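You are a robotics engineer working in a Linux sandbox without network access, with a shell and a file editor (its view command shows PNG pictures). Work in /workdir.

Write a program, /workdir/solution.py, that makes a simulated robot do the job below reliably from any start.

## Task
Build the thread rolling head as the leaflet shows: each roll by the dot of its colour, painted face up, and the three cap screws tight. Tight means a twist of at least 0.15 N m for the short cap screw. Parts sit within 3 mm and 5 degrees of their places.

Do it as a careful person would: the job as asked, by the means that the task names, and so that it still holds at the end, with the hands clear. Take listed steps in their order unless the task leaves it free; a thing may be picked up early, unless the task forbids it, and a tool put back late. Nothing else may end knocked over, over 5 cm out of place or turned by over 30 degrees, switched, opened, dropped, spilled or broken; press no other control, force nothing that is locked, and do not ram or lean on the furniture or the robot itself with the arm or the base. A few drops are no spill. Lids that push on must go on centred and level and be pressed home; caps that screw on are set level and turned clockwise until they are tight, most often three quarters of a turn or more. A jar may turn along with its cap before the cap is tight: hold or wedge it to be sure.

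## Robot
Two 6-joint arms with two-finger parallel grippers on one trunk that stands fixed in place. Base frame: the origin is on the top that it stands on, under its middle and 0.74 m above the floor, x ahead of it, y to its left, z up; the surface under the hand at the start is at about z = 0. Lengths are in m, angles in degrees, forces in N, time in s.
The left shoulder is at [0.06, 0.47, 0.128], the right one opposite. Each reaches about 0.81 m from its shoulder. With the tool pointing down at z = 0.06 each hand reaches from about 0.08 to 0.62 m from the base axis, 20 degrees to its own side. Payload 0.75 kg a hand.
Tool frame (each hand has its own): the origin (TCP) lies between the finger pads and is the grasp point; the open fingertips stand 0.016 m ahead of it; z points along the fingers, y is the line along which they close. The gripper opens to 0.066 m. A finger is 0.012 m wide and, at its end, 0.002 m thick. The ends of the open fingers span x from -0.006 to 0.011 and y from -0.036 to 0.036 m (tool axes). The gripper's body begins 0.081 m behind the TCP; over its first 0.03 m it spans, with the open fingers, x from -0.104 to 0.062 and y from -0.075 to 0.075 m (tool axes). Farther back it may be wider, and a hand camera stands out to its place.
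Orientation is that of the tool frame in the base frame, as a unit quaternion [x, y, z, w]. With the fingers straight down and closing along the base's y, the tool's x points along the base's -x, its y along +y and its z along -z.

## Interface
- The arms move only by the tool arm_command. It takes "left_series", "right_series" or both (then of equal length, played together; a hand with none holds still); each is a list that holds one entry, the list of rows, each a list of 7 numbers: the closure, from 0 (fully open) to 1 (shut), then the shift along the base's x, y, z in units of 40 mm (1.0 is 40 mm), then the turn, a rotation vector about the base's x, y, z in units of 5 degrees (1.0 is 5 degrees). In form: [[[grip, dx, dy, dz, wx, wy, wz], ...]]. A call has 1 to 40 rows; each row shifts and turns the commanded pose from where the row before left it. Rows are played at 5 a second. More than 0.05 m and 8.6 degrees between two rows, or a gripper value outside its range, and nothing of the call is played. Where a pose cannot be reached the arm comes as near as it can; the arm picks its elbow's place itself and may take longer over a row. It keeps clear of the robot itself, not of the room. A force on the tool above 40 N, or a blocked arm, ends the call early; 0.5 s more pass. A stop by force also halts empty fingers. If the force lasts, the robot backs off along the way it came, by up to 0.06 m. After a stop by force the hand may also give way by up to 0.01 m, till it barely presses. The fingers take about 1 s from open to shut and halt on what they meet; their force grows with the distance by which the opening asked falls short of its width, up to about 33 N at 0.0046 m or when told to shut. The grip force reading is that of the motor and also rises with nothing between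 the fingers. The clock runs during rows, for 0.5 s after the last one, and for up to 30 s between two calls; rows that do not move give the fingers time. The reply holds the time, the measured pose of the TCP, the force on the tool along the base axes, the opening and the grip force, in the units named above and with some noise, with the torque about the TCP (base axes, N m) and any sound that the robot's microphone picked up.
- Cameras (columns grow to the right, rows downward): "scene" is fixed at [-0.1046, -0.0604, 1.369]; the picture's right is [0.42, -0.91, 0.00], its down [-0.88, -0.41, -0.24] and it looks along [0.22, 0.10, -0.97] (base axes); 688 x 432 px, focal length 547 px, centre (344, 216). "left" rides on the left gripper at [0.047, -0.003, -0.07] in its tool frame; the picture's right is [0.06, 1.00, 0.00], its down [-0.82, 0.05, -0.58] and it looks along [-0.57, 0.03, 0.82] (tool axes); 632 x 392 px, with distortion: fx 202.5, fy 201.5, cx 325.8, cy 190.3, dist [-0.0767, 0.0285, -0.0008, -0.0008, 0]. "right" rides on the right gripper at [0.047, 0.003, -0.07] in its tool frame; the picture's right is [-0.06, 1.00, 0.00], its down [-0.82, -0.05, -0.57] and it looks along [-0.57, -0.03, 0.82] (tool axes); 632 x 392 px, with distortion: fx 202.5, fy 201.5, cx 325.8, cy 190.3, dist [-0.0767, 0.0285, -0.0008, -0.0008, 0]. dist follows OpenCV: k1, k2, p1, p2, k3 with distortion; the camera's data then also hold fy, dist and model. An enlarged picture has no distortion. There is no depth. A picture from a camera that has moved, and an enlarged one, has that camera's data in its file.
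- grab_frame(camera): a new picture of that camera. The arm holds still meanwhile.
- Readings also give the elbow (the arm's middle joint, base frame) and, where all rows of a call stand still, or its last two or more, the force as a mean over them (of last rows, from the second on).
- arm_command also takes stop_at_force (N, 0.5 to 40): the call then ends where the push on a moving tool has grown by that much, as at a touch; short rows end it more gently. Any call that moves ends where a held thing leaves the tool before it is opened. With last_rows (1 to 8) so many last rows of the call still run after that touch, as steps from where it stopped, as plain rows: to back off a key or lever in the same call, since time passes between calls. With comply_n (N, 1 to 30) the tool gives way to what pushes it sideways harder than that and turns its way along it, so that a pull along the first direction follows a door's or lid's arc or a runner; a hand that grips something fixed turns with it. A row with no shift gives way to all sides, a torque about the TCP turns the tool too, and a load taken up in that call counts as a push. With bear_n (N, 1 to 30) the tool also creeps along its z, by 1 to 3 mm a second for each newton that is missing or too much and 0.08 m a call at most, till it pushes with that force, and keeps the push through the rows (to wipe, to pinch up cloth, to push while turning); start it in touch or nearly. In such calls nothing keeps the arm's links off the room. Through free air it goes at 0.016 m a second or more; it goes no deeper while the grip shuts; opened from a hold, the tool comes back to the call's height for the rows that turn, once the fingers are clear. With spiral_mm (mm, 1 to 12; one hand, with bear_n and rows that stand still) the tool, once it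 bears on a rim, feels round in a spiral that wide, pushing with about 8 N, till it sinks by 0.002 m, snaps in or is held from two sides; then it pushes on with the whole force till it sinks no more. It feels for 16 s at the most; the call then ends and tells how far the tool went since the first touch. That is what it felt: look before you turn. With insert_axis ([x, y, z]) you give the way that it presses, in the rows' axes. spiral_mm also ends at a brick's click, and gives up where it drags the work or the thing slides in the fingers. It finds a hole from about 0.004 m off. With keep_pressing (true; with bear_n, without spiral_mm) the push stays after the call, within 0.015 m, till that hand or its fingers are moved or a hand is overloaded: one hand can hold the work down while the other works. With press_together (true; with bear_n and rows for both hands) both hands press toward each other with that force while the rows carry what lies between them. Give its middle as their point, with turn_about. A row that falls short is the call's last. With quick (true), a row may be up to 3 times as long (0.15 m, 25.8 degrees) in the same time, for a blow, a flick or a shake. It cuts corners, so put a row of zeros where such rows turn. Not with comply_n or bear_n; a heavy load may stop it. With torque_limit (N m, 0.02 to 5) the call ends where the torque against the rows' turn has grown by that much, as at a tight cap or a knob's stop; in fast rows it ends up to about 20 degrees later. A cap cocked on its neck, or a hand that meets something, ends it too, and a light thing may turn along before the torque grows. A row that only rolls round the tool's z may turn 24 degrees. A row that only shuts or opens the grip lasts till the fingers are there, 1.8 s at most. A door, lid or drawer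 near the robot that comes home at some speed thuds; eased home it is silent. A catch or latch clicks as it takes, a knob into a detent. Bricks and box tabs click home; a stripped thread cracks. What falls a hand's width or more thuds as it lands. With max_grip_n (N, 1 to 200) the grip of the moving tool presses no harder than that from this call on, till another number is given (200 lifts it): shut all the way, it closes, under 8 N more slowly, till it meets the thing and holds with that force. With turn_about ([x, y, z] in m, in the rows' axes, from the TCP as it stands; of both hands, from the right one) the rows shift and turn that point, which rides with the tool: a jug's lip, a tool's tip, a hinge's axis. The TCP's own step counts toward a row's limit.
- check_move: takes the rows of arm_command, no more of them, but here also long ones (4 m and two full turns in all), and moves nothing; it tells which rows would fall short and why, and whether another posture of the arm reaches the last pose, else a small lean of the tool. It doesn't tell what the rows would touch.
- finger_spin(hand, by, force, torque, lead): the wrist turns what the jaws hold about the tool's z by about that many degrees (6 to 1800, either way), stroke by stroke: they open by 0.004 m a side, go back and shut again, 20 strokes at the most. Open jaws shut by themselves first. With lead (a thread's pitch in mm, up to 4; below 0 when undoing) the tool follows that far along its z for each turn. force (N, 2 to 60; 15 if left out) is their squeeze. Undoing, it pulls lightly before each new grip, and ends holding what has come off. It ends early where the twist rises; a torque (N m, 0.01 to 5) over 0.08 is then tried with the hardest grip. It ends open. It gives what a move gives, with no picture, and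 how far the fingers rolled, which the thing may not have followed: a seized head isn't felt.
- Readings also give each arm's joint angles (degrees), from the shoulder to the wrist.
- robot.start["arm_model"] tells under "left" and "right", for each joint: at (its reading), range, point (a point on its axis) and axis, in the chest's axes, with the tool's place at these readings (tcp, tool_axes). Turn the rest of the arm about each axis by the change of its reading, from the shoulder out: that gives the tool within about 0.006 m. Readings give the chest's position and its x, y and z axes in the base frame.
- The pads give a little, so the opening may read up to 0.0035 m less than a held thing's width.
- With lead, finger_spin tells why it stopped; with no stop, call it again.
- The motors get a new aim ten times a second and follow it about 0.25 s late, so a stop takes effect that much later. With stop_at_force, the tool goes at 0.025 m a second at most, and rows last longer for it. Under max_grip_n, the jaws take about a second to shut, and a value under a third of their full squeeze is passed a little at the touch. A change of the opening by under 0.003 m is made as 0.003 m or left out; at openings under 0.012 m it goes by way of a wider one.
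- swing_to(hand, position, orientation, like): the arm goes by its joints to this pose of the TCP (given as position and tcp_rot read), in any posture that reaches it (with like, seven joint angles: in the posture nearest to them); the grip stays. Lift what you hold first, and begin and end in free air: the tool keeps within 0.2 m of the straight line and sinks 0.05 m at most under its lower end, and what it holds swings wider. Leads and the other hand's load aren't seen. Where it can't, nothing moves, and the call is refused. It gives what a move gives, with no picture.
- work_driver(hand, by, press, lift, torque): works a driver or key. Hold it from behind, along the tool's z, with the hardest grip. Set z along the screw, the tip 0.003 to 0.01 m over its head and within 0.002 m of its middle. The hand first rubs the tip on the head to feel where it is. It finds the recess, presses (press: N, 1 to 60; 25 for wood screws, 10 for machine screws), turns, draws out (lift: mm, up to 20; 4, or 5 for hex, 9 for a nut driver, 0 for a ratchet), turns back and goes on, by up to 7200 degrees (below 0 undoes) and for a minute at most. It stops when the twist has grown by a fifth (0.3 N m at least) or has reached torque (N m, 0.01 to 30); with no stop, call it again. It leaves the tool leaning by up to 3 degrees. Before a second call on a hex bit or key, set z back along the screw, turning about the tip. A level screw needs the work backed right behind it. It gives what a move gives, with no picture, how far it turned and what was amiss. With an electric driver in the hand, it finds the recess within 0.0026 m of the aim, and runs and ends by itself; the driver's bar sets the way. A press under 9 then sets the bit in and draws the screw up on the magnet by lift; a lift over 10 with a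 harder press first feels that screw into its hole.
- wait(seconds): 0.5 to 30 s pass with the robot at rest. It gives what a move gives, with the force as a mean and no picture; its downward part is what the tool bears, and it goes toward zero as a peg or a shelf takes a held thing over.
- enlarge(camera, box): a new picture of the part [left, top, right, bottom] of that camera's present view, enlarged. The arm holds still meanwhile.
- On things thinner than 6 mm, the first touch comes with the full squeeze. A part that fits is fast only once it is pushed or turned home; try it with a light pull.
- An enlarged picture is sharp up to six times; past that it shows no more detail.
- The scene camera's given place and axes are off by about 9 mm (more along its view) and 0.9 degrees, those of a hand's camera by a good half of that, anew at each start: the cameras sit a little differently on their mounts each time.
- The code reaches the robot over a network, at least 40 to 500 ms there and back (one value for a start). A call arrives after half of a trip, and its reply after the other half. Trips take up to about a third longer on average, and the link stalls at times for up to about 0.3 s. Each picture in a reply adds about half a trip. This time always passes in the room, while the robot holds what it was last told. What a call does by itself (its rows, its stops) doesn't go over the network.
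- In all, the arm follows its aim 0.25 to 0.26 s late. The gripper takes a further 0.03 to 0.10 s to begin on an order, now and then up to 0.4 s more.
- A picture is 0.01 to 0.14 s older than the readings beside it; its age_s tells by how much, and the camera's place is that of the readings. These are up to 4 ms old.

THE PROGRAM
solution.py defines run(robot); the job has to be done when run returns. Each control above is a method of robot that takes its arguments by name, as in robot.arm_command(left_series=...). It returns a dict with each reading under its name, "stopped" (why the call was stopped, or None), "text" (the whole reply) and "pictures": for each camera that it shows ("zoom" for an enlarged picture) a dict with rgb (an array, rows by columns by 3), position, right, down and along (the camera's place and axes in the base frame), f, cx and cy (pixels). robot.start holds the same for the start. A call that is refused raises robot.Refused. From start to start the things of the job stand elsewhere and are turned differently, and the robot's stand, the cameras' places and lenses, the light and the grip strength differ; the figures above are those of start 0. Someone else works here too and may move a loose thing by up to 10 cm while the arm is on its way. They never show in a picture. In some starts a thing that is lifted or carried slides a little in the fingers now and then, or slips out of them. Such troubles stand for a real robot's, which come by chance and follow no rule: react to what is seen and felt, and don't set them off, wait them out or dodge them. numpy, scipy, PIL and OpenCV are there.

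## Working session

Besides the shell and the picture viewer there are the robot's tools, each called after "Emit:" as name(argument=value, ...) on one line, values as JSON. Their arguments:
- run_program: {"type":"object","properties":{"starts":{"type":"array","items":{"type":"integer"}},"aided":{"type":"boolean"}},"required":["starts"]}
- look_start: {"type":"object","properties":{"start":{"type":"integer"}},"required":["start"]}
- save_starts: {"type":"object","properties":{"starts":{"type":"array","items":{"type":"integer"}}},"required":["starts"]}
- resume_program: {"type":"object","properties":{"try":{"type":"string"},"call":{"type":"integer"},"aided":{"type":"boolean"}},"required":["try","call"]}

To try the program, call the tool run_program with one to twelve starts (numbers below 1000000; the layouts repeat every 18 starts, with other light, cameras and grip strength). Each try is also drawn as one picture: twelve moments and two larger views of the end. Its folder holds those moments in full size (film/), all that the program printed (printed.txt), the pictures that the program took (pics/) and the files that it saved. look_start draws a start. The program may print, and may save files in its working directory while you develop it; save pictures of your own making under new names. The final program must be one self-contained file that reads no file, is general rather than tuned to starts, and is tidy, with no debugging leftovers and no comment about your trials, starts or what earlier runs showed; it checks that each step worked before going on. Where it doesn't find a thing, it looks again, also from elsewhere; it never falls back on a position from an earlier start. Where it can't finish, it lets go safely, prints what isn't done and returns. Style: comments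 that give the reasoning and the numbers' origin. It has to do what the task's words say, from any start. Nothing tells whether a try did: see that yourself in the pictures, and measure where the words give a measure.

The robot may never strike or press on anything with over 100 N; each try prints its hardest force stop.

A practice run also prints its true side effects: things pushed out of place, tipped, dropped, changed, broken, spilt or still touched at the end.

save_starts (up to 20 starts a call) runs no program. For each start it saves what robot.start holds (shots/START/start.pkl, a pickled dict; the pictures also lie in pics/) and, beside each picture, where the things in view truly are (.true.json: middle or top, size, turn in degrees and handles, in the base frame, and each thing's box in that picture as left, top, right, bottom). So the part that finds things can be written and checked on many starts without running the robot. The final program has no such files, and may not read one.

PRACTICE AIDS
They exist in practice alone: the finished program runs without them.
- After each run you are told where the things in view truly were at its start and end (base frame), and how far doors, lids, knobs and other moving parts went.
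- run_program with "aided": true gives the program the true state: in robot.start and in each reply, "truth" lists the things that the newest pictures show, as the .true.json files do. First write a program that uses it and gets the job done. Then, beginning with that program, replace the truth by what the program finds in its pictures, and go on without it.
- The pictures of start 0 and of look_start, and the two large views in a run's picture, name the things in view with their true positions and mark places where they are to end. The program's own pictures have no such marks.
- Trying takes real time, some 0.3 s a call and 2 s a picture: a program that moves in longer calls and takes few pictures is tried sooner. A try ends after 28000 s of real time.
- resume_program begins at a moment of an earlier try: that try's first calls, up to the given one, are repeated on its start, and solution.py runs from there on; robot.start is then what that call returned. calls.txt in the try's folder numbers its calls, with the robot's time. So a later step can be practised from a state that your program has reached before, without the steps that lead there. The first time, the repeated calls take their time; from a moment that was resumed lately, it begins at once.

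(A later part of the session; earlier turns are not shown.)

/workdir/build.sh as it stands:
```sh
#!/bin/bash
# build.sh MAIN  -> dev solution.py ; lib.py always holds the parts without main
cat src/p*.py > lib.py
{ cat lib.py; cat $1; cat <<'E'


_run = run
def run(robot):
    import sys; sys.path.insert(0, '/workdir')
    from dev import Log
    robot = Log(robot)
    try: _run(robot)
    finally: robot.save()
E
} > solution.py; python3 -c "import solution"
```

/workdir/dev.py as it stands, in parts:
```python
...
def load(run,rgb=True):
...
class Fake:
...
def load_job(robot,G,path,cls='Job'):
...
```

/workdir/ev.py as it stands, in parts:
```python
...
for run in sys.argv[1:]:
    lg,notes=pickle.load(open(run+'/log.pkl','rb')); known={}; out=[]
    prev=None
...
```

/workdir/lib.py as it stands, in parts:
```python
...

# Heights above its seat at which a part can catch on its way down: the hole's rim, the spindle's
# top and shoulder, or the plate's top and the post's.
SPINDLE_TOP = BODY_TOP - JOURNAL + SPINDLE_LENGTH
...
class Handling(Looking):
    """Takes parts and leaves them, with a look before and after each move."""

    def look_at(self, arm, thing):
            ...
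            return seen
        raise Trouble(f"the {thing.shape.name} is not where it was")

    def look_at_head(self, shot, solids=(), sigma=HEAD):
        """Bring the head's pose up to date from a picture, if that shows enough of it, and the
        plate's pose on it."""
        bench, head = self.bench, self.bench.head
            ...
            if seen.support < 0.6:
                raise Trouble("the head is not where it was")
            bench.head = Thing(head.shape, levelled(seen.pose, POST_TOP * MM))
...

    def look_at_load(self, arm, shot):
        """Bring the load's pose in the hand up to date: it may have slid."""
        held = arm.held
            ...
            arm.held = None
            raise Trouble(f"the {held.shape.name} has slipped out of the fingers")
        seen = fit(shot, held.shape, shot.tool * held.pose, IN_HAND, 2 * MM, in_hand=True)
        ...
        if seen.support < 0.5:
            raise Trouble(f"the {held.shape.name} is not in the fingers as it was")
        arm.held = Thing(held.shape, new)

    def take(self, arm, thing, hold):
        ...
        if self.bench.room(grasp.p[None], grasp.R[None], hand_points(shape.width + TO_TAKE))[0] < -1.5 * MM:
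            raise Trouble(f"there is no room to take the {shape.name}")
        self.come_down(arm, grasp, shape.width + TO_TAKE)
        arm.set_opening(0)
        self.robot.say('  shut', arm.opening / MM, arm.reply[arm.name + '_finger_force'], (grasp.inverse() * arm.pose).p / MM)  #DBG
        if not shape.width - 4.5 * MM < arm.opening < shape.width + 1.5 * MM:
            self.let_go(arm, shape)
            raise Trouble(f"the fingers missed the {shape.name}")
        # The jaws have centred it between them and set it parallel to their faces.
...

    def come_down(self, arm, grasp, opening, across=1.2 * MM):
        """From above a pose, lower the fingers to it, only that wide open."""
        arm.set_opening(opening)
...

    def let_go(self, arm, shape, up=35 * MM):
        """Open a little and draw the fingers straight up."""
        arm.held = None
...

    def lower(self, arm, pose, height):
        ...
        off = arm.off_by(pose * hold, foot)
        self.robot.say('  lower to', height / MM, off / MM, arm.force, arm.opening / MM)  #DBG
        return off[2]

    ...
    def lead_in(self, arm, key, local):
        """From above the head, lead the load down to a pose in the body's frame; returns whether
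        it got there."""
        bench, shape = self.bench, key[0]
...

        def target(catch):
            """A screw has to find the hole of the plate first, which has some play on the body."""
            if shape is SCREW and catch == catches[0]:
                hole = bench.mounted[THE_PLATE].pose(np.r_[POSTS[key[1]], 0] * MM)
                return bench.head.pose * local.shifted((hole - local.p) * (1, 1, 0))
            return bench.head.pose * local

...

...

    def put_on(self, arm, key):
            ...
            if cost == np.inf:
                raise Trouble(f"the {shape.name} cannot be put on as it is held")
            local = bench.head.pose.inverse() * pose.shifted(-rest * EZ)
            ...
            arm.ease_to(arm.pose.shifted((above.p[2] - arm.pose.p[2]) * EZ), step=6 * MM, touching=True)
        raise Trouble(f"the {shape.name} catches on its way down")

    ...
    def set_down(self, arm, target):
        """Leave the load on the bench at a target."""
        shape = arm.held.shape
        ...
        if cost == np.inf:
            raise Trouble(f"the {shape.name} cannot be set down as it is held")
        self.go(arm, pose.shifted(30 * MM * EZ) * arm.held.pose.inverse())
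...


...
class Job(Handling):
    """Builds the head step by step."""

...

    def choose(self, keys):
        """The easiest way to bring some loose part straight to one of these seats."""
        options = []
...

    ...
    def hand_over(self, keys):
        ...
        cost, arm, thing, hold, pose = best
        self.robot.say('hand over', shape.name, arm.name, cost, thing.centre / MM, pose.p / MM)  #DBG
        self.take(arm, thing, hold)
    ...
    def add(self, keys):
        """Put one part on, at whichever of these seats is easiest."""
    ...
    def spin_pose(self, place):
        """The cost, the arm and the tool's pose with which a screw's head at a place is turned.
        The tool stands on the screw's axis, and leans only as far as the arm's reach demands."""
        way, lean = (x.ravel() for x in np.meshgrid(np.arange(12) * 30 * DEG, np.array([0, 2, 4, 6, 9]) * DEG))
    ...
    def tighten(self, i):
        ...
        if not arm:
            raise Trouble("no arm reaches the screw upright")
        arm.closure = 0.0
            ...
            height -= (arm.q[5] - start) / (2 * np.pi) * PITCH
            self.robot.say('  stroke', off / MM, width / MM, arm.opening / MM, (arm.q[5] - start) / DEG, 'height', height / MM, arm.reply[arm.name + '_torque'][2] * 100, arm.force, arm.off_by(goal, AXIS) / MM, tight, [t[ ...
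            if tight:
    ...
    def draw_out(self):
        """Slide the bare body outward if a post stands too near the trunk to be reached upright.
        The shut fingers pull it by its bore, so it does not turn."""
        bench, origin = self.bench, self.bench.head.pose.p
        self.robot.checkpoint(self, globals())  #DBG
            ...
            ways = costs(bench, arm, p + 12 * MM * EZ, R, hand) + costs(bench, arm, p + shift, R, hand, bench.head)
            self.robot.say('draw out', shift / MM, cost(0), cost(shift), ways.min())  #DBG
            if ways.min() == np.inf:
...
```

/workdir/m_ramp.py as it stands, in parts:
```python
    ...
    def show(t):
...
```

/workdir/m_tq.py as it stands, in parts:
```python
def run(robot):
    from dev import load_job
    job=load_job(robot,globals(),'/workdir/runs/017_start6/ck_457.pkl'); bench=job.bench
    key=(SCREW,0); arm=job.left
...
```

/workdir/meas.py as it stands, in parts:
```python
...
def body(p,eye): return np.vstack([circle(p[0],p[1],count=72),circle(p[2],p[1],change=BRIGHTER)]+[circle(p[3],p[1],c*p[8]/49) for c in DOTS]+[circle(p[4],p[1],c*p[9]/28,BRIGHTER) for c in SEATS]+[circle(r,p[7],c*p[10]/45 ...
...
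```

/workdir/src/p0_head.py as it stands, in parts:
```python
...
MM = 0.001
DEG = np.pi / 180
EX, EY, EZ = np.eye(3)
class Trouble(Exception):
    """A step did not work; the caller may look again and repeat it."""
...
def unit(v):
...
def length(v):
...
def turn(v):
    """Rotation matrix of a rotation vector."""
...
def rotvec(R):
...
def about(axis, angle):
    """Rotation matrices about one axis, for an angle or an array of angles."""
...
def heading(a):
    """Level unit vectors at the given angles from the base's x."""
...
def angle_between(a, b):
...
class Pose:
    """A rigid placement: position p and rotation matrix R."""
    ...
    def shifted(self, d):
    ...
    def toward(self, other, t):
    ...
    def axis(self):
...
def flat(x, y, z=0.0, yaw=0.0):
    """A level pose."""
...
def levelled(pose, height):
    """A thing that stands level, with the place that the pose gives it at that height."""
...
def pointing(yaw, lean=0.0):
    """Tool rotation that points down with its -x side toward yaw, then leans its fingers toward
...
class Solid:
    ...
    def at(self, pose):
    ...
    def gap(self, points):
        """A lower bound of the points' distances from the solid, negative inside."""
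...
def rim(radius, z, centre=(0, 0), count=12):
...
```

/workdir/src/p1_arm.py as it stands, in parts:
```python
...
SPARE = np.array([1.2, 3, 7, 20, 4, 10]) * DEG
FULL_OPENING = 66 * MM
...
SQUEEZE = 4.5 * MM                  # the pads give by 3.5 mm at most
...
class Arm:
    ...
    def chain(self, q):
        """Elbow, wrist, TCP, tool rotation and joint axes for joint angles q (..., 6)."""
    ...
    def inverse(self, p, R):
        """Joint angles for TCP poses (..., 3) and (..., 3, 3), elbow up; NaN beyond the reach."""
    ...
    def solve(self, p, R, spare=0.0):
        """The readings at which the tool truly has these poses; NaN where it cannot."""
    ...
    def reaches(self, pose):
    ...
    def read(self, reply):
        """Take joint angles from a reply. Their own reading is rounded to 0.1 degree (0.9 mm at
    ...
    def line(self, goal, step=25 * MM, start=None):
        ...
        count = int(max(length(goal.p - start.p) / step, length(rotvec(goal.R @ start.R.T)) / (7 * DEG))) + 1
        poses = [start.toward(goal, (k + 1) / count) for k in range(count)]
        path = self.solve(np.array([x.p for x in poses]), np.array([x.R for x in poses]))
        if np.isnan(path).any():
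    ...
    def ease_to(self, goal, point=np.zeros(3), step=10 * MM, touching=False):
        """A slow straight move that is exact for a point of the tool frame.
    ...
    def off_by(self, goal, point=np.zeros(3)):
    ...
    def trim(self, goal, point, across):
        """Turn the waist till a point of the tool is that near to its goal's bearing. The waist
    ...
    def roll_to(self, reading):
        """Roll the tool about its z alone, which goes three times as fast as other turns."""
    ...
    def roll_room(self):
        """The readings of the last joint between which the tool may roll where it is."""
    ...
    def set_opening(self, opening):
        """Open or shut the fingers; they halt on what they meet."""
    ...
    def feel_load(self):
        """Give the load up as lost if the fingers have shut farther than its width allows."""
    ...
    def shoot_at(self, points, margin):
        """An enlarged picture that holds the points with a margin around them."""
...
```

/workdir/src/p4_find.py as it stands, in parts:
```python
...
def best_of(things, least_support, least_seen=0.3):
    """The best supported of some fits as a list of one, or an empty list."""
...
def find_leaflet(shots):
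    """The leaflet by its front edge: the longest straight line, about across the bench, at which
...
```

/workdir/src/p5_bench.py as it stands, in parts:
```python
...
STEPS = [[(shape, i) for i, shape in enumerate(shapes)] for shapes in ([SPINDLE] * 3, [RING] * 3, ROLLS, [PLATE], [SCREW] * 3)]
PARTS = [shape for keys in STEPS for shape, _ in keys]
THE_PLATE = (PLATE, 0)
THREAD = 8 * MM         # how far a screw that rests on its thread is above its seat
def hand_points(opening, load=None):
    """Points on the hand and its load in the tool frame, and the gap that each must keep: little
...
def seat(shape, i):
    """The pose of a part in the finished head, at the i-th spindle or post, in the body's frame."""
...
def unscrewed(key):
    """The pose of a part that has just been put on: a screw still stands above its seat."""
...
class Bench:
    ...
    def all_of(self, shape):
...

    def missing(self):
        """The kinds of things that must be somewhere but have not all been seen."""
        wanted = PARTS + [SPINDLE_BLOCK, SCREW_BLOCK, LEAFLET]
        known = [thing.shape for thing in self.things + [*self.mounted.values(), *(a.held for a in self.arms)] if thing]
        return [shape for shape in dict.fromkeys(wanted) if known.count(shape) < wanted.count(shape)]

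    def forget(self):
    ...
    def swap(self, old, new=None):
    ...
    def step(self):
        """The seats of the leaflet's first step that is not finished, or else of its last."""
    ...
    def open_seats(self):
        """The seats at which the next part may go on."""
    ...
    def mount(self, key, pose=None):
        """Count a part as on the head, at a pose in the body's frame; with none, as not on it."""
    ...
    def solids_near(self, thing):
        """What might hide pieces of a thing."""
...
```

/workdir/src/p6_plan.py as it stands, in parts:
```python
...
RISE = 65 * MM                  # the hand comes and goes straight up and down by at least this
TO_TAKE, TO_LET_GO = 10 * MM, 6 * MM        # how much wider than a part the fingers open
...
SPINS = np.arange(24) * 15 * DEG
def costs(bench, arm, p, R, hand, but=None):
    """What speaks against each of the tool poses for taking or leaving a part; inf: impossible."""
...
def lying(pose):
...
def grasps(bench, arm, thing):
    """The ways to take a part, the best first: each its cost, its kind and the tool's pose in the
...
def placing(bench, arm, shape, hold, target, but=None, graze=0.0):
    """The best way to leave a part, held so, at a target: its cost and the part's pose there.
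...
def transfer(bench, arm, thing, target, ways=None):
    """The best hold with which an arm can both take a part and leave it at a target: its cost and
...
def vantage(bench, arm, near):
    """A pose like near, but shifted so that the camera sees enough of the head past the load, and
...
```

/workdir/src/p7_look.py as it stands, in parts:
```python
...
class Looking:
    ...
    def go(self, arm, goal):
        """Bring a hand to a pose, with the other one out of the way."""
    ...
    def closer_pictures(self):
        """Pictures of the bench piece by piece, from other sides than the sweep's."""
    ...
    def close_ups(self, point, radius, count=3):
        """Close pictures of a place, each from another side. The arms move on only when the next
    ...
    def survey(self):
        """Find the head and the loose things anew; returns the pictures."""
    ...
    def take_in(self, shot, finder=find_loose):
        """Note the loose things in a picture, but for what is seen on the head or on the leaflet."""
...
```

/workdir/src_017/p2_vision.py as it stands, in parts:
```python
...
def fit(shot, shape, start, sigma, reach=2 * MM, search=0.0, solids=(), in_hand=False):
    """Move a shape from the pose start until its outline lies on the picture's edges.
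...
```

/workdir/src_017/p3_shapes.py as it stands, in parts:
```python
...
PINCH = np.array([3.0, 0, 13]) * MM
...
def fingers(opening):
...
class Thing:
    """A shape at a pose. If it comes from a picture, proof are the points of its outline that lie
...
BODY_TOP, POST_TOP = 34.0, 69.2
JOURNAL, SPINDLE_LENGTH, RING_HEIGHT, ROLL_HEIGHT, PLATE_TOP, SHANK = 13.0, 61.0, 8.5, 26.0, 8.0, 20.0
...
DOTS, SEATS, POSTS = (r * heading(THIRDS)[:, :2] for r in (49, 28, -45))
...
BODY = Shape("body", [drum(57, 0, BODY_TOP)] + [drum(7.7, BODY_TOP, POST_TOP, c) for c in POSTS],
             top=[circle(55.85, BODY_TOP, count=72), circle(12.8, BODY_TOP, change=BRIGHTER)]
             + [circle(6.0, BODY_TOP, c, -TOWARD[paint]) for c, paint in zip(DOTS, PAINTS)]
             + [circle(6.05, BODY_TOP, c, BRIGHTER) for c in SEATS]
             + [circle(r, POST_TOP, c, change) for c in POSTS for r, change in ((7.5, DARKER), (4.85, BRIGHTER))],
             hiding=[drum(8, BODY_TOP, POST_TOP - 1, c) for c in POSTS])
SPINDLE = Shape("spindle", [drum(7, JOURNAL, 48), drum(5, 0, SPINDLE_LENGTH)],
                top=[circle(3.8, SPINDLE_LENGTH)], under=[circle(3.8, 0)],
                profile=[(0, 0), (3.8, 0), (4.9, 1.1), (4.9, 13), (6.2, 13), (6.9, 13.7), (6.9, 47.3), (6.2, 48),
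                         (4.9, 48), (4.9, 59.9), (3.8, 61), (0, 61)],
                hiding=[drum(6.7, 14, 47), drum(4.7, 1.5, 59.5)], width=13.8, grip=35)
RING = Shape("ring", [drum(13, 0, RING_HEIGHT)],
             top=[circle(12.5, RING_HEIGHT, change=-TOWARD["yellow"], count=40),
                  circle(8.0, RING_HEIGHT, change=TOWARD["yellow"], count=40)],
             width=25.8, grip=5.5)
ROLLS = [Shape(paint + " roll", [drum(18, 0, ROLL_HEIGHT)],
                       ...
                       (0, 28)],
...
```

```bash
cd /workdir && cat > src/p8_handle.py <<'E'


# ---------------------------------------------------------------- taking and placing parts

# How far a thing may stray from where it is expected: along, then about x, y and z.
STANDING = (5 * MM, 5 * MM, 1 * MM, 1 * DEG, 1 * DEG, 10 * DEG)
HEAD = (5 * MM, 5 * MM, 1.5 * MM, 0.2 * DEG, 0.2 * DEG, 5 * DEG)
IN_HAND = (1.5 * MM, 0.2 * MM, 1 * MM, 0.3 * DEG, 1.5 * DEG, 1.5 * DEG)     # the jaws fix its y
PLAY = (2 * MM, 2 * MM, 0.3 * MM, 0.2 * DEG, 0.2 * DEG, 3 * DEG)            # the plate on its spindles
ON_HEAD = (1 * MM, 1 * MM, 4 * MM, 1.5 * DEG, 1.5 * DEG, 3 * DEG)
# The share of its outline that a part on the head must show. A roll's grey flank is lost there.
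SEATED_SUPPORT = {SPINDLE: 0.55, RING: 0.7, PLATE: 0.55, SCREW: 0.65, **dict.fromkeys(ROLLS, 0.4)}

# Heights above its seat at which a part can catch on its way down: the hole's rim, the spindle's
# top and shoulder, or the plate's top and the post's.
SPINDLE_TOP = BODY_TOP - JOURNAL + SPINDLE_LENGTH
CATCHES = {SPINDLE: [JOURNAL], RING: [SPINDLE_TOP - BODY_TOP, SPINDLE_TOP - JOURNAL - BODY_TOP],
           PLATE: [SPINDLE_TOP - POST_TOP], SCREW: [SHANK, SHANK - PLATE_TOP]}
CATCHES.update({roll: [height - RING_HEIGHT for height in CATCHES[RING]] for roll in ROLLS})
OVER_HEAD = 0.125       # fingertips at this height are clear of the finished head


class Handling(Looking):
    """Takes parts and leaves them, with a look before and after each move."""

    def look_at(self, arm, thing):
        """A close look at a loose part; returns it as it truly lies."""
        shot = arm.shoot_at(thing.pose(thing.shape.corners), 12 * MM)
        solids = self.bench.solids_near(thing)
        fits = [fit(shot, thing.shape, thing.pose, STANDING, 3 * MM, search, solids) for search in (0, 10 * MM)]
        self.robot.say('  look', thing.shape.name, np.ravel([(f.support * 100, f.seen * 100) for f in fits]).astype(int), (fits[0].centre - thing.centre) / MM, angle_between(fits[0].pose.axis, thing.pose.axis) / DEG)  #DBG
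        for seen in best_of(fits, 0.6, 0.25):
            self.bench.swap(thing, seen)
            return seen
        raise Trouble(f"the {thing.shape.name} is not where it was")

    def picture_of_head(self, arm):
        return arm.shoot_at(self.bench.head.pose(rim(50 * MM, 50 * MM)), 8 * MM)

    def look_at_head(self, shot, sigma=HEAD):
        """Bring the head's pose up to date from a picture, if that shows enough of it, and the
        plate's pose on it."""
        bench, head = self.bench, self.bench.head
        seen = fit(shot, head.shape, head.pose, sigma, 2.5 * MM)
        if seen.seen > 0.08:
            if seen.support < 0.7:
                seen = fit(shot, head.shape, head.pose, HEAD, 2.5 * MM, 10 * MM)
            self.robot.say('  head', seen.support, seen.seen, (seen.pose.p - head.pose.p) / MM, rotvec(seen.pose.R @ head.pose.R.T) / DEG)  #DBG
            if seen.support < 0.6:
                raise Trouble("the head is not where it was")
            bench.head = Thing(head.shape, levelled(seen.pose, POST_TOP * MM))
        if THE_PLATE in bench.mounted:
            self.finds_seated(shot, THE_PLATE, PLAY)

    def finds_seated(self, shot, key, sigma=ON_HEAD):
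        """Whether a picture shows a part that is counted as on the head truly in its place: within
        the task's 3 mm and 5 degrees. The plate's play and a screw's height are noted."""
        bench, shape, head = self.bench, key[0], self.bench.head.pose
        others = BODY.solids + [solid for k, part in bench.mounted.items() if k != key for solid in part.solids]
        seen = fit(shot, shape, head * bench.mounted[key].pose, sigma, 3 * MM, solids=[s.at(head) for s in others])
        found = head.inverse() * seen.pose
        off = found(shape.middle) - seat(*key)(shape.middle)
        self.robot.say('  seated' if sigma is ON_HEAD else '  play', shape.name, key[1], seen.support, seen.seen, off / MM, rotvec(found.R) / DEG)  #DBG
        if (seen.support < SEATED_SUPPORT[shape] or seen.seen < 0.1 or angle_between(found.axis, EZ) > 5 * DEG
                or length(off[:2]) > 3 * MM or not -3 * MM < off[2] < 3 * MM + THREAD * (shape is SCREW)):
            return False
        if shape is PLATE:
            bench.mount(key, flat(*levelled(found, PLATE_TOP * MM).p[:2], POST_TOP * MM, found.yaw))
        elif shape is SCREW:
            bench.mount(key, seat(*key).shifted(off[2] * EZ))
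        return True

    def confirm(self, keys, first=()):
        """Look at parts that are counted as on the head, from several sides if need be, and strike
        off those that are not seen there; returns whether all were. first are pictures at hand."""
        for shot in itertools.chain(first, self.close_ups(self.bench.head.pose(50 * MM * EZ), 60 * MM)):
            self.look_at_head(shot)
            keys = [key for key in keys if not self.finds_seated(shot, key)]
            if not keys:
                return True
        for key in keys:
            self.bench.mount(key)
        return False

    def inspect(self, arm, key):
        """From the hand's place over a part on the head, check that the part is seated."""
        arm.closure = 0.0
        self.go(arm, arm.pose.shifted((OVER_HEAD - arm.pose(PINCH)[2]) * EZ))
        if not self.confirm([key], [self.picture_of_head(arm)]):
            raise Trouble(f"the {key[0].name} is not seated on the head")

    def look_at_load(self, arm):
        """Bring the load's pose in the hand up to date: it may have slid."""
        held = arm.held
        arm.feel_load()
        if not arm.held:
            raise Trouble(f"the {held.shape.name} has slipped out of the fingers")
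        shot = arm.shoot_at(arm.pose(held.pose(held.shape.corners)), 6 * MM)
        seen = fit(shot, held.shape, shot.tool * held.pose, IN_HAND, 2 * MM, in_hand=True)
        if seen.support < 0.8:
            loose = np.multiply(IN_HAND, (3, 1, 4, 1, 4, 2))
            slid = fit(shot, held.shape, shot.tool * held.pose, loose, 4 * MM, 9 * MM, in_hand=True)
            slid = fit(shot, held.shape, slid.pose, IN_HAND, 2 * MM, in_hand=True)
            self.robot.say('  slid?', seen.support, slid.support, (slid.pose.p - seen.pose.p) @ shot.tool.R / MM)  #DBG
            seen = slid if slid.support > seen.support + 0.05 else seen
        new = shot.tool.inverse() * seen.pose
        self.robot.say('  load', seen.support, seen.seen, 'grip', (new(held.shape.grip) - held.pose(held.shape.grip)) / MM, 'foot', (new.p - held.pose.p) / MM, rotvec(new.R @ held.pose.R.T) / DEG)  #DBG
        if seen.support < 0.5:
            raise Trouble(f"the {held.shape.name} is not in the fingers as it was")
        arm.held = Thing(held.shape, new)

    def take(self, arm, thing, hold):
        """Take up a loose part; hold is the tool's pose in the part's frame."""
        shape = thing.shape
        arm.closure = 0.0
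        self.go(arm, (thing.pose * hold).shifted(RISE * EZ))
        thing = self.look_at(arm, thing)
        grasp = thing.pose * hold
        if self.bench.room(grasp.p[None], grasp.R[None], hand_points(shape.width + TO_TAKE))[0] < -1.5 * MM:
            raise Trouble(f"there is no room to take the {shape.name}")
        self.come_down(arm, grasp, shape.width + TO_TAKE)
        arm.set_opening(0)
        self.robot.say('  shut', arm.opening / MM, arm.reply[arm.name + '_finger_force'], (grasp.inverse() * arm.pose).p / MM)  #DBG
        if not shape.width - SQUEEZE < arm.opening < shape.width + 1.5 * MM:
            self.let_go(arm, shape)
            raise Trouble(f"the fingers missed the {shape.name}")
        # The jaws have centred it between them and set it parallel to their faces.
        pose = arm.pose.inverse() * thing.pose
        R = about(EX, np.arctan(pose.axis[1] / pose.axis[2]) if abs(pose.axis[2]) > 0.3 else 0) @ pose.R
        arm.held = Thing(shape, Pose(pose(shape.grip) * (1, 0, 1) - R @ shape.grip, R))
        self.bench.swap(thing)
        arm.ease_to(arm.pose.shifted(30 * MM * EZ), step=8 * MM, touching=True)

    def come_down(self, arm, grasp, opening, across=1.2 * MM):
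        """From above a pose, lower the fingers to it, only that wide open."""
        arm.set_opening(opening)
        above = grasp.shifted(18 * MM * EZ)         # the fingertips are still clear of any part
        arm.ease_to(above, PINCH, 15 * MM)
        arm.trim(above, PINCH, across)
        arm.ease_to(grasp.shifted(6 * MM * EZ), PINCH, 8 * MM)
        arm.ease_to(grasp, PINCH, 4 * MM)
        self.robot.say('    down', arm.off_by(grasp, PINCH) / MM, arm.q / DEG)  #DBG

    def let_go(self, arm, shape, up=35 * MM):
        """Open a little and draw the fingers straight up."""
        arm.held = None
        arm.set_opening(shape.width + TO_LET_GO)
        arm.ease_to(arm.pose.shifted(up * EZ), PINCH, 10 * MM, touching=True)

    def lower(self, arm, pose, height):
        """Lower the load gently to that height over a pose; returns how far from it it stays."""
        hold, foot = arm.held.pose.inverse(), arm.held.pose.p
        arm.ease_to(pose.shifted(height * EZ) * hold, foot, 4 * MM, touching=True)
        self.robot.say('  lower to', height / MM, arm.off_by(pose * hold, foot) / MM, arm.force, arm.opening / MM)  #DBG
        return arm.off_by(pose * hold, foot)

    def lead_in(self, arm, key, local):
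        """From above the head, lead the load down to a pose in the body's frame; returns whether
        it got there."""
        bench, shape = self.bench, key[0]
        catches, rest = np.multiply(CATCHES[shape], MM), THREAD * (shape is SCREW)

        def target(catch):
            """A screw has to find the hole of the plate first, which has some play on the body."""
            if shape is SCREW and catch == catches[0]:
                holes = bench.mounted[THE_PLATE].pose(np.c_[POSTS, np.zeros(3)] * MM)
                return bench.head.pose * local.shifted(min((holes - local.p) * (1, 1, 0), key=length))
            return bench.head.pose * local

        def tool(height):
            return target(catches[0]).shifted((catches[0] + height) * EZ) * arm.held.pose.inverse()

        arm.ease_to(tool(14 * MM), arm.held.pose.p)
        self.look_at_head(self.picture_of_head(arm), np.multiply(HEAD, 0.1))
        arm.ease_to(tool(6 * MM), arm.held.pose.p, 5 * MM)
        arm.trim(tool(6 * MM), arm.held.pose.p, 0.5 * MM)
        for catch in catches:
            depth = min(6 * MM, catch - rest + 2 * MM)
            if self.lower(arm, target(catch), catch - depth)[2] > catch - 2 * MM and catch - depth > rest:
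                return False
        off = self.lower(arm, target(0), rest - 3 * MM)
        return off[2] < rest + 2.5 * MM and length(off[:2]) < 2.5 * MM

    def way_on(self, arm, key):
        """How the load is best put on: the cost, its seated pose in the body's frame, and the
        tool's pose above that."""
        bench, shape, hold = self.bench, key[0], arm.held.pose.inverse()
        cost, pose = placing(bench, arm, shape, hold, bench.head.pose * unscrewed(key), graze=2 * MM)
        pose = pose.shifted(-THREAD * (shape is SCREW) * EZ)
        return cost, bench.head.pose.inverse() * pose, pose.shifted((CATCHES[shape][0] + 35) * MM * EZ) * hold

    def put_on(self, arm, key):
        """Put the load on the head, let go and check that it is seated."""
        bench, shape = self.bench, key[0]
        for _ in range(4):
            self.go(arm, vantage(bench, arm, self.way_on(arm, key)[2]))
            self.look_at_load(arm)
            self.look_at_head(self.picture_of_head(arm))
            cost, local, above = self.way_on(arm, key)
            if cost == np.inf:
                raise Trouble(f"the {shape.name} cannot be put on as it is held")
            self.go(arm, above)
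            if self.lead_in(arm, key, local):
                bench.mount(key, unscrewed(key))
                self.let_go(arm, shape, max(CATCHES[shape][0], 25) * MM)
                return self.inspect(arm, key)
            self.robot.say('CAUGHT', shape.name)  #DBG
            arm.ease_to(arm.pose.shifted((above.p[2] - arm.pose.p[2]) * EZ), step=6 * MM, touching=True)
        raise Trouble(f"the {shape.name} catches on its way down")

    def set_down(self, arm, target):
        """Leave the load on the bench at a target."""
        shape = arm.held.shape
        cost, pose = placing(self.bench, arm, shape, arm.held.pose.inverse(), target, graze=2 * MM)
        if cost == np.inf:
            raise Trouble(f"the {shape.name} cannot be set down as it is held")
        self.go(arm, pose.shifted(30 * MM * EZ) * arm.held.pose.inverse())
        self.look_at_load(arm)
        arm.ease_to(pose.shifted(6 * MM * EZ) * arm.held.pose.inverse(), arm.held.pose.p)
        self.lower(arm, pose, -2 * MM)
        centre = arm.pose(arm.held.centre)
        self.bench.things.append(Thing(shape, pose.shifted((centre - pose(shape.middle)) * (1, 1, 0))))
        self.let_go(arm, shape)
E
cat > src/p8r_recover.py <<'E'


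# ---------------------------------------------------------------- putting things right

class Recovering(Handling):
    """Gets clear after a trouble, and finds out anew where everything is."""

    def back_off(self, arm):
        """Open fingers that hold nothing loose, and lift the hand slowly out of the work."""
        arm.read(self.robot.wait(seconds=1))
        arm.feel_load()
        if not arm.held and arm.opening > 2 * MM:
            arm.set_opening(arm.opening + TO_LET_GO)
        for up in np.arange(OVER_HEAD - arm.pose(PINCH)[2], 0, -10 * MM):
            if arm.reaches(arm.pose.shifted(up * EZ)):
                return arm.ease_to(arm.pose.shifted(up * EZ), step=8 * MM, touching=True)

    def take_stock(self):
        """Find the head and all the parts, from more places as long as something is missing."""
        bench = self.bench
        shots = self.survey()
        if self.begun:
            self.review_head()
        more = self.closer_pictures()
        while bench.missing():
            pictures = next(more, None)
            if pictures is None:
                break
            shots += pictures
            bench.things += [] if bench.all_of(LEAFLET) else find_leaflet(shots)
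            for shot in pictures:
                self.take_in(shot)
            self.robot.say('closer: missing', [s.name for s in bench.missing()])  #DBG

    def review_head(self):
        """If the parts of the present step do not add up, see which of them sit on the head: one
        may have dropped into its place, or have been drawn out of it again."""
        bench = self.bench
        keys = bench.step()
        if any(bench.count(shape) != PARTS.count(shape) for shape, _ in keys):
            for key in keys:
                if key not in bench.mounted:
                    bench.mount(key, unscrewed(key))
            self.confirm(keys)

    def free_places(self, shape, but=None):
        """Places on the bench with room for a part and the fingers, the most central first."""
        bench = self.bench
        spots = np.array([(x, y, 5 * MM) for x in np.arange(0.18, 0.45, 0.02) for y in np.arange(-0.2, 0.42, 0.02)])
        others = [t for t in bench.fixed + bench.things + [bench.head] if t is not but]
        room = np.min([solid.gap(spots) for t in others for solid in t.obstacles], 0)
        spots = spots[room > length((shape.corners - shape.middle)).max() + 25 * MM]
        return sorted(spots, key=lambda spot: length(spot[:2] - (0.30, 0.04)))

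    def put_aside(self, arm):
        """Set the load down at a free place, upright or lying, as the hold allows."""
        shape, hold = arm.held.shape, arm.held.pose.inverse()
        spots = sorted(self.free_places(shape), key=lambda spot: length(spot - arm.pose.p))[:60:4]
        options = [(placing(self.bench, arm, shape, hold, pose, graze=2 * MM)[0], pose)
                   for spot in spots for pose in upright_at(shape, spot) + lying_at(shape, spot)]
        self.robot.say('put aside', shape.name)  #DBG
        self.set_down(arm, min(options, key=lambda option: option[0])[1])
E
cat > src/p9_job.py <<'E'


# ---------------------------------------------------------------- the job

PITCH = 1.25 * MM               # of an M8 thread
TURNING_GRIP = 27.5 * MM * EZ   # on a screw; the fingertips then stay 4.5 mm clear of the plate
TIGHT = 0.15                    # N m, from the task
MOST_TROUBLES = 8               # in a row, with no part added and no screw tightened


class Job(Recovering):
    """Builds the head step by step."""

    def __init__(self, robot):
        super().__init__(robot)
        self.begun = False      # whether a part has been touched
        self.tight = set()

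    def choose(self, keys):
        """The easiest way to bring some loose part straight to one of these seats."""
        options = []
        for arm in self.arms:
            for thing in self.bench.all_of(keys[0][0]):
                ways = grasps(self.bench, arm, thing)
                for key in keys:
                    cost, hold = transfer(self.bench, arm, thing, self.bench.head.pose * unscrewed(key), ways)
                    options.append((cost + (arm in self.parked), arm, thing, hold))
        if not options:
            raise Trouble(f"no {keys[0][0].name} is to be seen")
        return min(options, key=lambda option: option[0])

    def hand_over(self, keys, to_beat):
        """Set a part down where, and so that, an arm can take it to one of these seats at less
        than that cost; returns whether there was such a way."""
        bench, shape, best = self.bench, keys[0][0], (np.inf,)

        def onward(thing, pose):
            cost = min(transfer(bench, arm, Thing(shape, pose), bench.head.pose * unscrewed(keys[0]))[0] for arm in self.arms)
            if thing.pose.axis[2] < -0.5 and lying(pose):       # half way up is a gain in itself
                return min(cost, 30)
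            return cost if cost < to_beat - 3 else np.inf

        for thing in bench.all_of(shape):
            ways = {arm: grasps(bench, arm, thing) for arm in self.arms}
            for spot in self.free_places(shape, thing)[:90:6]:
                for pose in upright_at(shape, spot) * (shape not in (SPINDLE, SCREW)) + lying_at(shape, spot):
                    cost, hold, arm = min((transfer(bench, arm, thing, pose, ways[arm]) + (arm,) for arm in self.arms),
                                          key=lambda option: option[0])
                    if cost < best[0]:
                        best = min(best, (cost + onward(thing, pose), arm, thing, hold, pose), key=lambda option: option[0])
                if best[0] < 16:
                    break
            if best[0] < np.inf:
                cost, arm, thing, hold, pose = best
                self.robot.say('hand over', shape.name, arm.name, cost, thing.centre / MM, pose.p / MM, pose.axis)  #DBG
                self.take(arm, thing, hold)
                self.set_down(arm, pose)
                return True
        return False

    def fetch(self, keys):
        """Take up a part for one of these seats, or move it to where that is easier."""
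        self.robot.tag = keys[0][0].name; self.robot.checkpoint(self, globals())  #DBG
        self.begun = True
        cost, arm, thing, hold = self.choose(keys)
        if cost > 25 and self.hand_over(keys, cost):
            return
        if cost == np.inf:
            raise Trouble(f"no way was found to bring the {thing.shape.name} to the head")
        self.robot.say('fetch', thing.shape.name, arm.name, cost, thing.centre / MM, 'lean', angle_between((thing.pose * hold).axis, -EZ) / DEG)  #DBG
        self.take(arm, thing, hold)

    def deliver(self, arm, keys):
        """Put the load on at the easiest of these seats, or aside if its hold suits none."""
        self.robot.tag = arm.held.shape.name  #DBG
        cost, key = min(((self.way_on(arm, key)[0], key) for key in keys if key[0] is arm.held.shape),
                        key=lambda option: option[0], default=(np.inf, None))
        self.robot.say('deliver', arm.held.shape.name, key and key[1], cost, 'lean', angle_between(arm.held.pose.axis, -EZ) / DEG)  #DBG
        if cost == np.inf:
            self.put_aside(arm)
        else:
            self.put_on(arm, key)

    def spin_pose(self, place):
        """The cost, the arm and the tool's pose with which a screw's head at a place is turned.
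        The tool stands on the screw's axis, and leans only as far as the arm's reach demands."""
        way, lean = (x.ravel() for x in np.meshgrid(np.arange(12) * 30 * DEG, np.array([0, 2, 4, 6, 9]) * DEG))
        options = []
        for arm in self.arms:
            R = turn(heading(way) * lean[:, None]) @ pointing(np.arctan2(*(place - arm.shoulder)[1::-1]))
            p = place - PINCH[2] * R[..., 2]
            q = arm.solve(p, R, SPARE)
            cost = (lean / (3 * DEG))**2 + (np.maximum(65 * DEG - q[:, 2], 0) / (12 * DEG))**2 + (arm is self.right)
            cost += sum(12 * np.exp(-(length((q - bad)[:, :5]) / (5 * DEG))**2) for bad in arm.shunned)
            options += [(c, arm, Pose(*pose)) for c, *pose in zip(cost, p, R) if not np.isnan(c)]
        return min(options, key=lambda option: option[0], default=(np.inf, None, None))

    def stroke(self, arm, key, upright):
        """Grip a screw's head and turn it as far as the wrist goes, following its thread down.
        Returns the most twist felt at the end, or 0 while the screw cannot be home yet."""
        bench = self.bench
        height = bench.mounted[key].pose.p[2] - seat(*key).p[2]
        first, last = arm.roll_room()
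        middle = arm.solve(upright.p, upright.R)[5]

        def stance(roll):
            """The hand turns about its pinch, or else the head would work out of the fingers."""
            R = upright.R @ about(EZ, roll - middle)
            up = max(height - (roll - first) / (2 * np.pi) * PITCH, 0)
            return Pose((bench.head.pose * seat(*key))(TURNING_GRIP + up * EZ) - R @ PINCH, R)

        def path(a, b, step):
            poses = [stance(roll) for roll in np.linspace(a, b, int((b - a) / step) + 2)[1:]]
            return arm.through(poses)

        arm.roll_to(first)
        for _ in range(3):
            if length(arm.off_by(stance(first), PINCH)) > 1.3 * MM:
                arm.ease_to(stance(first), PINCH)
                arm.trim(stance(first), PINCH, 0.8 * MM)
        off = arm.off_by(stance(first), PINCH)  #DBG
        arm.set_opening(0)
        if not SCREW.width - SQUEEZE < arm.opening < SCREW.width + 1.5 * MM:
            raise Trouble("the fingers missed the screw")
        left, twist = height - (last - first) / (2 * np.pi) * PITCH, 0.0
        felt = []  #DBG
        if left > -0.2 * MM:
            arm.play(path(first, last, 8 * DEG), touching=True)
        else:
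            # The twist rises and falls with each sixth of a turn as the pads ride over the head's
            # corners, so it is read in small steps through the last sixth.
            arm.play(path(first, last - 66 * DEG, 8 * DEG), touching=True)
            for q in path(last - 66 * DEG, last, 6 * DEG):
                arm.play([q], touching=True, pause=1)
                twist = max(twist, arm.torque[2])
                felt.append(round(arm.torque[2] * 100))  #DBG
        self.robot.say('  stroke', off / MM, arm.opening / MM, 'height', left / MM, arm.torque[2] * 100, felt, arm.force, arm.off_by(stance(last), PINCH) / MM, [(round(t['centre'][2] * 1e3), t['yaw']) for t in self.robot.truth or [] if 'cap screw' in t['name'] and length(np.array(t['centre'][:2]) - arm.pose.p[:2]) < .02])  #DBG
        arm.set_opening(SCREW.width + TO_TAKE)
        bench.mount(key, seat(*key).shifted(max(left, 0) * EZ))
        return twist

    def tighten(self, key):
        """Turn a screw in with the fingers till it is tight."""
        bench = self.bench
        self.robot.tag = 'tighten'; self.robot.checkpoint(self, globals())  #DBG

        def height():
            return bench.mounted[key].pose.p[2] - seat(*key).p[2]

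        def stance():
            _, arm, pose = self.spin_pose((bench.head.pose * bench.mounted[key].pose)(TURNING_GRIP))
            if not arm:
                raise Trouble("no arm reaches the screw upright")
            return arm, pose

        arm, upright = stance()
        self.robot.say('tighten', key[1], arm.name, angle_between(upright.axis, -EZ) / DEG)  #DBG
        arm.closure = 0.0
        self.go(arm, upright.shifted(30 * MM * EZ))
        self.inspect(arm, key)
        if height() > THREAD - 2 * MM:      # it has not been turned yet, so its height is known
            bench.mount(key, unscrewed(key))
        arm, upright = stance()
        self.go(arm, upright.shifted(30 * MM * EZ))
        self.come_down(arm, upright, SCREW.width + TO_TAKE, 0.6 * MM)
        # The fingers slip round a tight screw, and each stroke of that still draws it a little
        # tighter. So unless the twist is well over the mark, it must pass it in three strokes.
        twists = []
        while max(twists, default=0) < 1.6 * TIGHT and sum(twist >= TIGHT for twist in twists) < 3:
            if len(twists) == 14:           # 7 strokes run it down
                raise Trouble("the screw does not get tight")
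            twists.append(self.stroke(arm, key, upright))
        arm.ease_to(arm.pose.shifted(20 * MM * EZ))
        arm.roll_to(0)
        self.inspect(arm, key)
        if height() > 2 * MM:
            raise Trouble("the screw is stuck above its seat")
        self.tight.add(key)

    def draw_out(self):
        """Slide the bare body outward if a post stands too near the trunk to be reached upright.
        The shut fingers pull it by its bore, so it does not turn. It stays within 43 mm of where
        it was found; returns whether it was moved."""
        bench, arm = self.bench, self.left
        self.origin = bench.head.pose.p if self.origin is None else self.origin

        def cost(shift):
            return sum(self.spin_pose(bench.head.pose(np.r_[post, POST_TOP + 20] * MM) + shift)[0] for post in POSTS)

        def free(shift):
            edge = np.vstack([bench.head.pose(rim(62 * MM, 2 * MM, count=48)) + share * shift for share in (0.5, 1)])
            return min(solid.gap(edge).min() for thing in bench.things for solid in thing.obstacles) > 0

        if cost(0) < 4:
            return False
        goals = [self.origin + far * heading(way) for far in np.array([15, 25, 35, 43]) * MM for way in np.arange(-5, 6) * 15 * DEG]
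        shifts = [(goal - bench.head.pose.p) * (1, 1, 0) for goal in goals]
        shift = min(filter(free, shifts), key=lambda s: min(cost(s), 99) + length(s) / (50 * MM), default=0 * EZ)
        bore = (BODY_TOP - 4) * MM * EZ
        R = pointing(*(x.ravel() for x in np.meshgrid(SPINS, np.array([0, 8, 16, -8, -16]) * DEG)))
        p, hand = bench.head.pose(bore) - R @ PINCH, hand_points(0)
        ways = costs(bench, arm, p + 12 * MM * EZ, R, hand) + costs(bench, arm, p + shift, R, hand, bench.head)
        self.robot.tag = 'draw'; self.robot.checkpoint(self, globals()); self.robot.say('draw out', shift / MM, cost(0), cost(shift), ways.min())  #DBG
        if not cost(shift) < cost(0) - 1 or length(shift) > 50 * MM or ways.min() == np.inf:
            return False
        R = R[np.argmin(ways)]
        arm.closure = 0.0
        self.go(arm, Pose(bench.head.pose(bore) - R @ PINCH + 75 * MM * EZ, R))
        self.look_at_head(self.picture_of_head(arm))
        start = Pose(bench.head.pose(bore) - R @ PINCH, R)
        self.come_down(arm, start, 0)
        # The soft arm trails its aim by some 15 mm under the body's friction; that is added on.
        play = 5 * MM * unit(shift)         # of the fingers in the bore
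        end, lead = start.shifted(shift + play), np.zeros(3)
        for _ in range(4):
            arm.ease_to(end.shifted(lead), PINCH, 4 * MM, touching=True)
            lag = -arm.off_by(end, PINCH)
            self.robot.say('  pulled', lag / MM, arm.force)  #DBG
            if length(lag) < 3 * MM:
                break
            lead = np.clip(lead + 0.8 * lag, -22 * MM, 22 * MM)
        moved = (arm.pose(PINCH) - start(PINCH) - play) * (1, 1, 0)
        bench.head = Thing(bench.head.shape, bench.head.pose.shifted(moved))
        arm.ease_to(start.shifted(moved + 5 * MM * EZ), PINCH, touching=True)
        arm.ease_to(start.shifted(moved + 75 * MM * EZ), PINCH, 15 * MM)
        arm.set_opening(FULL_OPENING)
        self.look_at_head(self.picture_of_head(arm))
        return True

    origin = None

    def undone(self):
        """What is still to do, in words."""
        return ([f"{shape.name} {i + 1} is not on" for keys in STEPS for shape, i in keys if (shape, i) not in self.bench.mounted]
                + [f"screw {key[1] + 1} is not tight" for key in STEPS[-1] if key not in self.tight])

    def advance(self):
        """Do the next thing. All three screws go in before any is tightened, as the plate has play."""
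        self.tight &= set(self.bench.mounted)
        keys, loaded = self.bench.open_seats(), [arm for arm in self.arms if arm.held]
        if loaded:
            self.deliver(loaded[0], keys)
        elif not self.begun and self.draw_out():
            pass
        elif keys:
            self.fetch(keys)
        else:
            self.tighten(next(key for key in STEPS[-1] if key not in self.tight))

    def build(self):
        """Work through the steps. After a trouble: get clear, take stock and go on from there."""
        troubles, fewest, lost = 0, len(self.undone()), True
        for _ in range(150):
            try:
                if lost:
                    for arm in self.arms if troubles else ():
                        self.back_off(arm)
                    self.take_stock()
                    lost = False
                if not self.undone():
                    break
                self.advance()
            except (Trouble, self.robot.Refused) as trouble:
                print(f"Trouble: {trouble}")
                self.robot.say('TROUBLE', trouble); self.robot.checkpoint(self, globals())  #DBG
                troubles, lost = troubles + 1, True
                if troubles > MOST_TROUBLES:
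                    break
            if len(self.undone()) < fewest:
                troubles, fewest = 0, len(self.undone())
        self.withdraw()
        print("Not done: " + "; ".join(self.undone()) if self.undone() else "The head is built and its screws are tight.")

    def withdraw(self):
        """Leave with empty hands, well clear of the work."""
        for arm in self.arms:
            for action in [self.back_off] + [self.put_aside] * bool(arm.held) + [self.park]:
                try:
                    action(arm)
                except (Trouble, self.robot.Refused) as trouble:
                    print(f"Trouble: {trouble}")
E
python3 - <<'E'
def sub(path, old, new, count=1):
    s=open(path).read(); assert s.count(old)>=1, (path, old); open(path,'w').write(s.replace(old,new,count))
p='/workdir/src/p1_arm.py'
sub(p,'''        poses = [start.toward(goal, (k + 1) / count) for k in range(count)]
        path =''','''        return self.through([start.toward(goal, (k + 1) / count) for k in range(count)])

    def through(self, poses):
        """Rows through these poses of the tool."""
        path =''')
p='/workdir/src/p5_bench.py'
sub(p,'''        known = [thing.shape for thing in self.things + [*self.mounted.values(), *(a.held for a in self.arms)] if thing]
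        return [shape for shape in dict.fromkeys(wanted) if known.count(shape) < wanted.count(shape)]
''','''        return [shape for shape in dict.fromkeys(wanted) if self.count(shape) < wanted.count(shape)]
''')
sub(p,'''    def missing(self):''','''    def count(self, shape):
        """How many things of a kind are known: on the bench, on the head or in a hand."""
        known = self.things + list(self.mounted.values()) + [arm.held for arm in self.arms if arm.held]
        return sum(thing.shape is shape for thing in known)

    def missing(self):''')
open('/workdir/src/p3_shapes.py','a').write('''

def upright_at(shape, place):
    """The poses in which a part can stand at a place."""
    return [resting(shape, place, yaw) for yaw in np.arange(4 if shape is PLATE else 1) * 30 * DEG]


def lying_at(shape, place):
    """The poses in which a part can lie on its side at a place."""
    yaws = np.arange(0 if shape in (RING, PLATE) else 8) * 45 * DEG
    return [resting(shape, place, yaw, SCREW_TILT if shape is SCREW else np.pi / 2) for yaw in yaws]
''')
E
cat > m_job.py <<'E'


def run(robot):
    Job(robot).build()
E
ls src; ./build.sh m_job.py; cat off.py
```

```text
p0_head.py
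p1_arm.py
p2_vision.py
p3_shapes.py
p4_find.py
p5_bench.py
p6_plan.py
p7_look.py
p8_handle.py
p8r_recover.py
p9_job.py
"""offline planning on a surveyed run"""
from viz import *
import sys
def setup(run):
    lg,notes,A,S=shots(run,lambda p:False)
    J=Job(Fake(lg)); J.left,J.right=J.arms=A['left'],A['right']
    k=[k for i,a,k in notes if a[0]=='things'][0]
    N={s.name:s for s in PARTS+[SPINDLE_BLOCK,SCREW_BLOCK,LEAFLET]}
    J.bench.things=[Thing(N[n],Pose(*p[1:])) for n,p in k['things']]; J.bench.head=Thing(BODY,Pose(*k['head'][1:]))
    return J
if __name__=='__main__':
  for run in sys.argv[1:]:
    J=setup(run); o=[]
    for shapes in ([SPINDLE] * 3, [RING] * 3, ROLLS, [PLATE], [SCREW] * 3):
        keys = [(shape, i) for i, shape in enumerate(shapes)]
        while keys:
            t=time.time(); cost,arm,thing,hold,key=J.choose([k for k in keys if k[0] is keys[0][0]])
            o.append(f"{key[0].name[:4]}{key[1]} {arm.name[0]} {cost:.1f} {angle_between(hold.axis,-EZ)/DEG if hold else -1:.0f}° ({time.time()-t:.1f}s)")
            keys.remove(key); J.bench.swap(thing); J.bench.mount(key,seat(*key))
    print(run,' | '.join(o))
```

```bash
cd /workdir && python3 - <<'E'
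def sub(path, old, new, count=1):
    s=open(path).read(); assert s.count(old)>=1, (path, old); open(path,'w').write(s.replace(old,new,count))
p='/workdir/src/p8_handle.py'
sub(p,'''            keys = [key for key in keys if not self.finds_seated(shot, key)]
            if not keys:
                return True
        for key in keys:
            self.bench.mount(key)
        return False
''','''            self.doubtful = [key for key in self.doubtful if not self.finds_seated(shot, key)]
            if not self.doubtful:
                return True
        while self.doubtful:
            self.bench.mount(self.doubtful.pop())
        return False
''')
sub(p,'''    def confirm(self, keys, first=()):
        """Look at parts that are counted as on the head, from several sides if need be, and strike
        off those that are not seen there; returns whether all were. first are pictures at hand."""''','''    def confirm(self, first=()):
        """Look at the doubtful parts on the head, from several sides if need be, and strike off
        those that are not seen there; returns whether all were. first are pictures at hand."""''')
sub(p,'''        arm.closure = 0.0
        self.go(arm, arm.pose.shifted((OVER_HEAD''','''        arm.closure, self.doubtful = 0.0, [key]
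        self.go(arm, arm.pose.shifted((OVER_HEAD''')
sub(p,"self.confirm([key], [self.picture_of_head(arm)])","self.confirm([self.picture_of_head(arm)])")
sub(p,'''                bench.mount(key, unscrewed(key))
''','''                bench.mount(key, unscrewed(key))
                self.doubtful = [key]
''')
sub(p,'''    def look_at(self, arm, thing):''','''    def __init__(self, robot):
        super().__init__(robot)
        self.doubtful = []      # keys of parts that count as on the head, but have to be seen there

    def look_at(self, arm, thing):''')
sub(p,'''                holes = bench.mounted[THE_PLATE].pose(np.c_[POSTS, np.zeros(3)] * MM)
                return bench.head.pose * local.shifted(min((holes - local.p) * (1, 1, 0), key=length))
''','''                hole = bench.mounted[THE_PLATE].pose(np.r_[POSTS[key[1]], 0] * MM)
                return bench.head.pose * local.shifted((hole - local.p) * (1, 1, 0))
''')
p='/workdir/src/p8r_recover.py'
sub(p,'''            self.confirm(keys)
''','''            self.doubtful = list(dict.fromkeys(self.doubtful + keys))
        if self.doubtful:
            self.confirm()
''')
p='/workdir/src/p9_job.py'
sub(p,'''    origin = None

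''','')
sub(p,'''        self.tight = set()
''','''        self.origin = None      # where the body was found
        self.tight = set()      # the keys of the tight screws
''')
E
./build.sh m_job.py && cat > off2.py <<'E'
"""offline: planning calls on checkpoints"""
from lib import *; import lib, dev, pickle, time
def ck(run,n):
    lg,_=pickle.load(open(run+'/log.pkl','rb'))
    J=dev.load_job(dev.Fake(lg),vars(lib),f'{run}/ck_{n}.pkl')
    for k,v in dict(doubtful=[],begun=True,origin=None,tight=set()).items(): J.__dict__.setdefault(k,v)
    return J
if __name__=='__main__':
    for n in (53,138,245,265,307):
        J=ck('runs/017_start6',n); keys=J.bench.open_seats(); t=time.time()
        cost,arm,thing,hold=J.choose(keys); print(keys[0][0].name,cost,arm.name,time.time()-t)
        if cost>25:
            J.take=lambda *a:None; J.set_down=lambda *a:None; print(J.hand_over(keys,cost),time.time()-t); continue
        arm.held=Thing(thing.shape,hold.inverse()); arm.opening=thing.shape.width; c,l,ab=J.way_on(arm,keys[0]); v=vantage(J.bench,arm,ab); print(c,(v.p-ab.p)/MM,time.time()-t)
        J.set_down=lambda a,p:print('aside',p.p,p.axis); J.put_aside(arm); print(time.time()-t)
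        J.gets_to=lambda a,p:print(a.name,(p*a.mount).p-J.bench.head.pose.p); arm.held=None; list(J.close_ups(J.bench.head.pose(.05*EZ),.06)); print(time.time()-t)
E
python3 off2.py
```

```text
spindle 0.8311073831761306 left 0.6801762580871582
0.005546745432425194 [-49.41030998   7.6564527    0.        ] 0.7654755115509033
put aside spindle
aside [ 0.18  0.1  -0.  ] [0. 0. 1.]
0.9069728851318359
left [-4.91284013e-02 -1.22027181e-04  2.33525736e-01]
left [0.08994511 0.08977586 0.19119735]
left [ 4.92228358e-02 -1.22027181e-04  2.33525736e-01]
0.9436931610107422
ring 6.385769278044286 left 0.729215145111084
0.7829521949617855 [ -7.68753112 -49.40548416   0.        ] 0.8237147331237793
put aside ring
aside [ 0.18  0.12 -0.  ] [0. 0. 1.]
0.9203736782073975
left [-0.03477241  0.03477241  0.23352591]
left [ 1.27134815e-01 -1.80411242e-16  1.91197517e-01]
left [-3.88578059e-16  1.27134815e-01  1.91197517e-01]
0.9545743465423584
plate 3.7209970300802064 left 0.12282824516296387
0.7685124550252923 [29.641386   -4.62474173 40.        ] 0.2518343925476074
put aside plate
aside [ 0.18  0.2  -0.  ] [0. 0. 1.]
0.29944372177124023
left [0.06717514 0.06717514 0.21454483]
left [-0.06717514 -0.06717514  0.21454483]
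left [-0.08989789  0.08989789  0.19119752]
0.33149075508117676
screw 4.426299715824726 right 0.5818006992340088
inf [ 22.92994476 -82.30563549   0.        ] 0.6088194847106934
put aside screw
aside [ 0.18 -0.14 -0.  ] [0. 0. 1.]
0.7752139568328857
left [-4.91756186e-02 -8.32667268e-17  2.33525907e-01]
left [0.08989789 0.08989789 0.19119752]
left [-0.08989789  0.08989789  0.19119752]
0.8118817806243896
screw inf left 0.011543035507202148
hand over screw right 19.37264023306936 [539.8 -73.5   6.1] [246.2 -80.    4. ] [1.  0.  0.2]
True 2.7331652641296387
```

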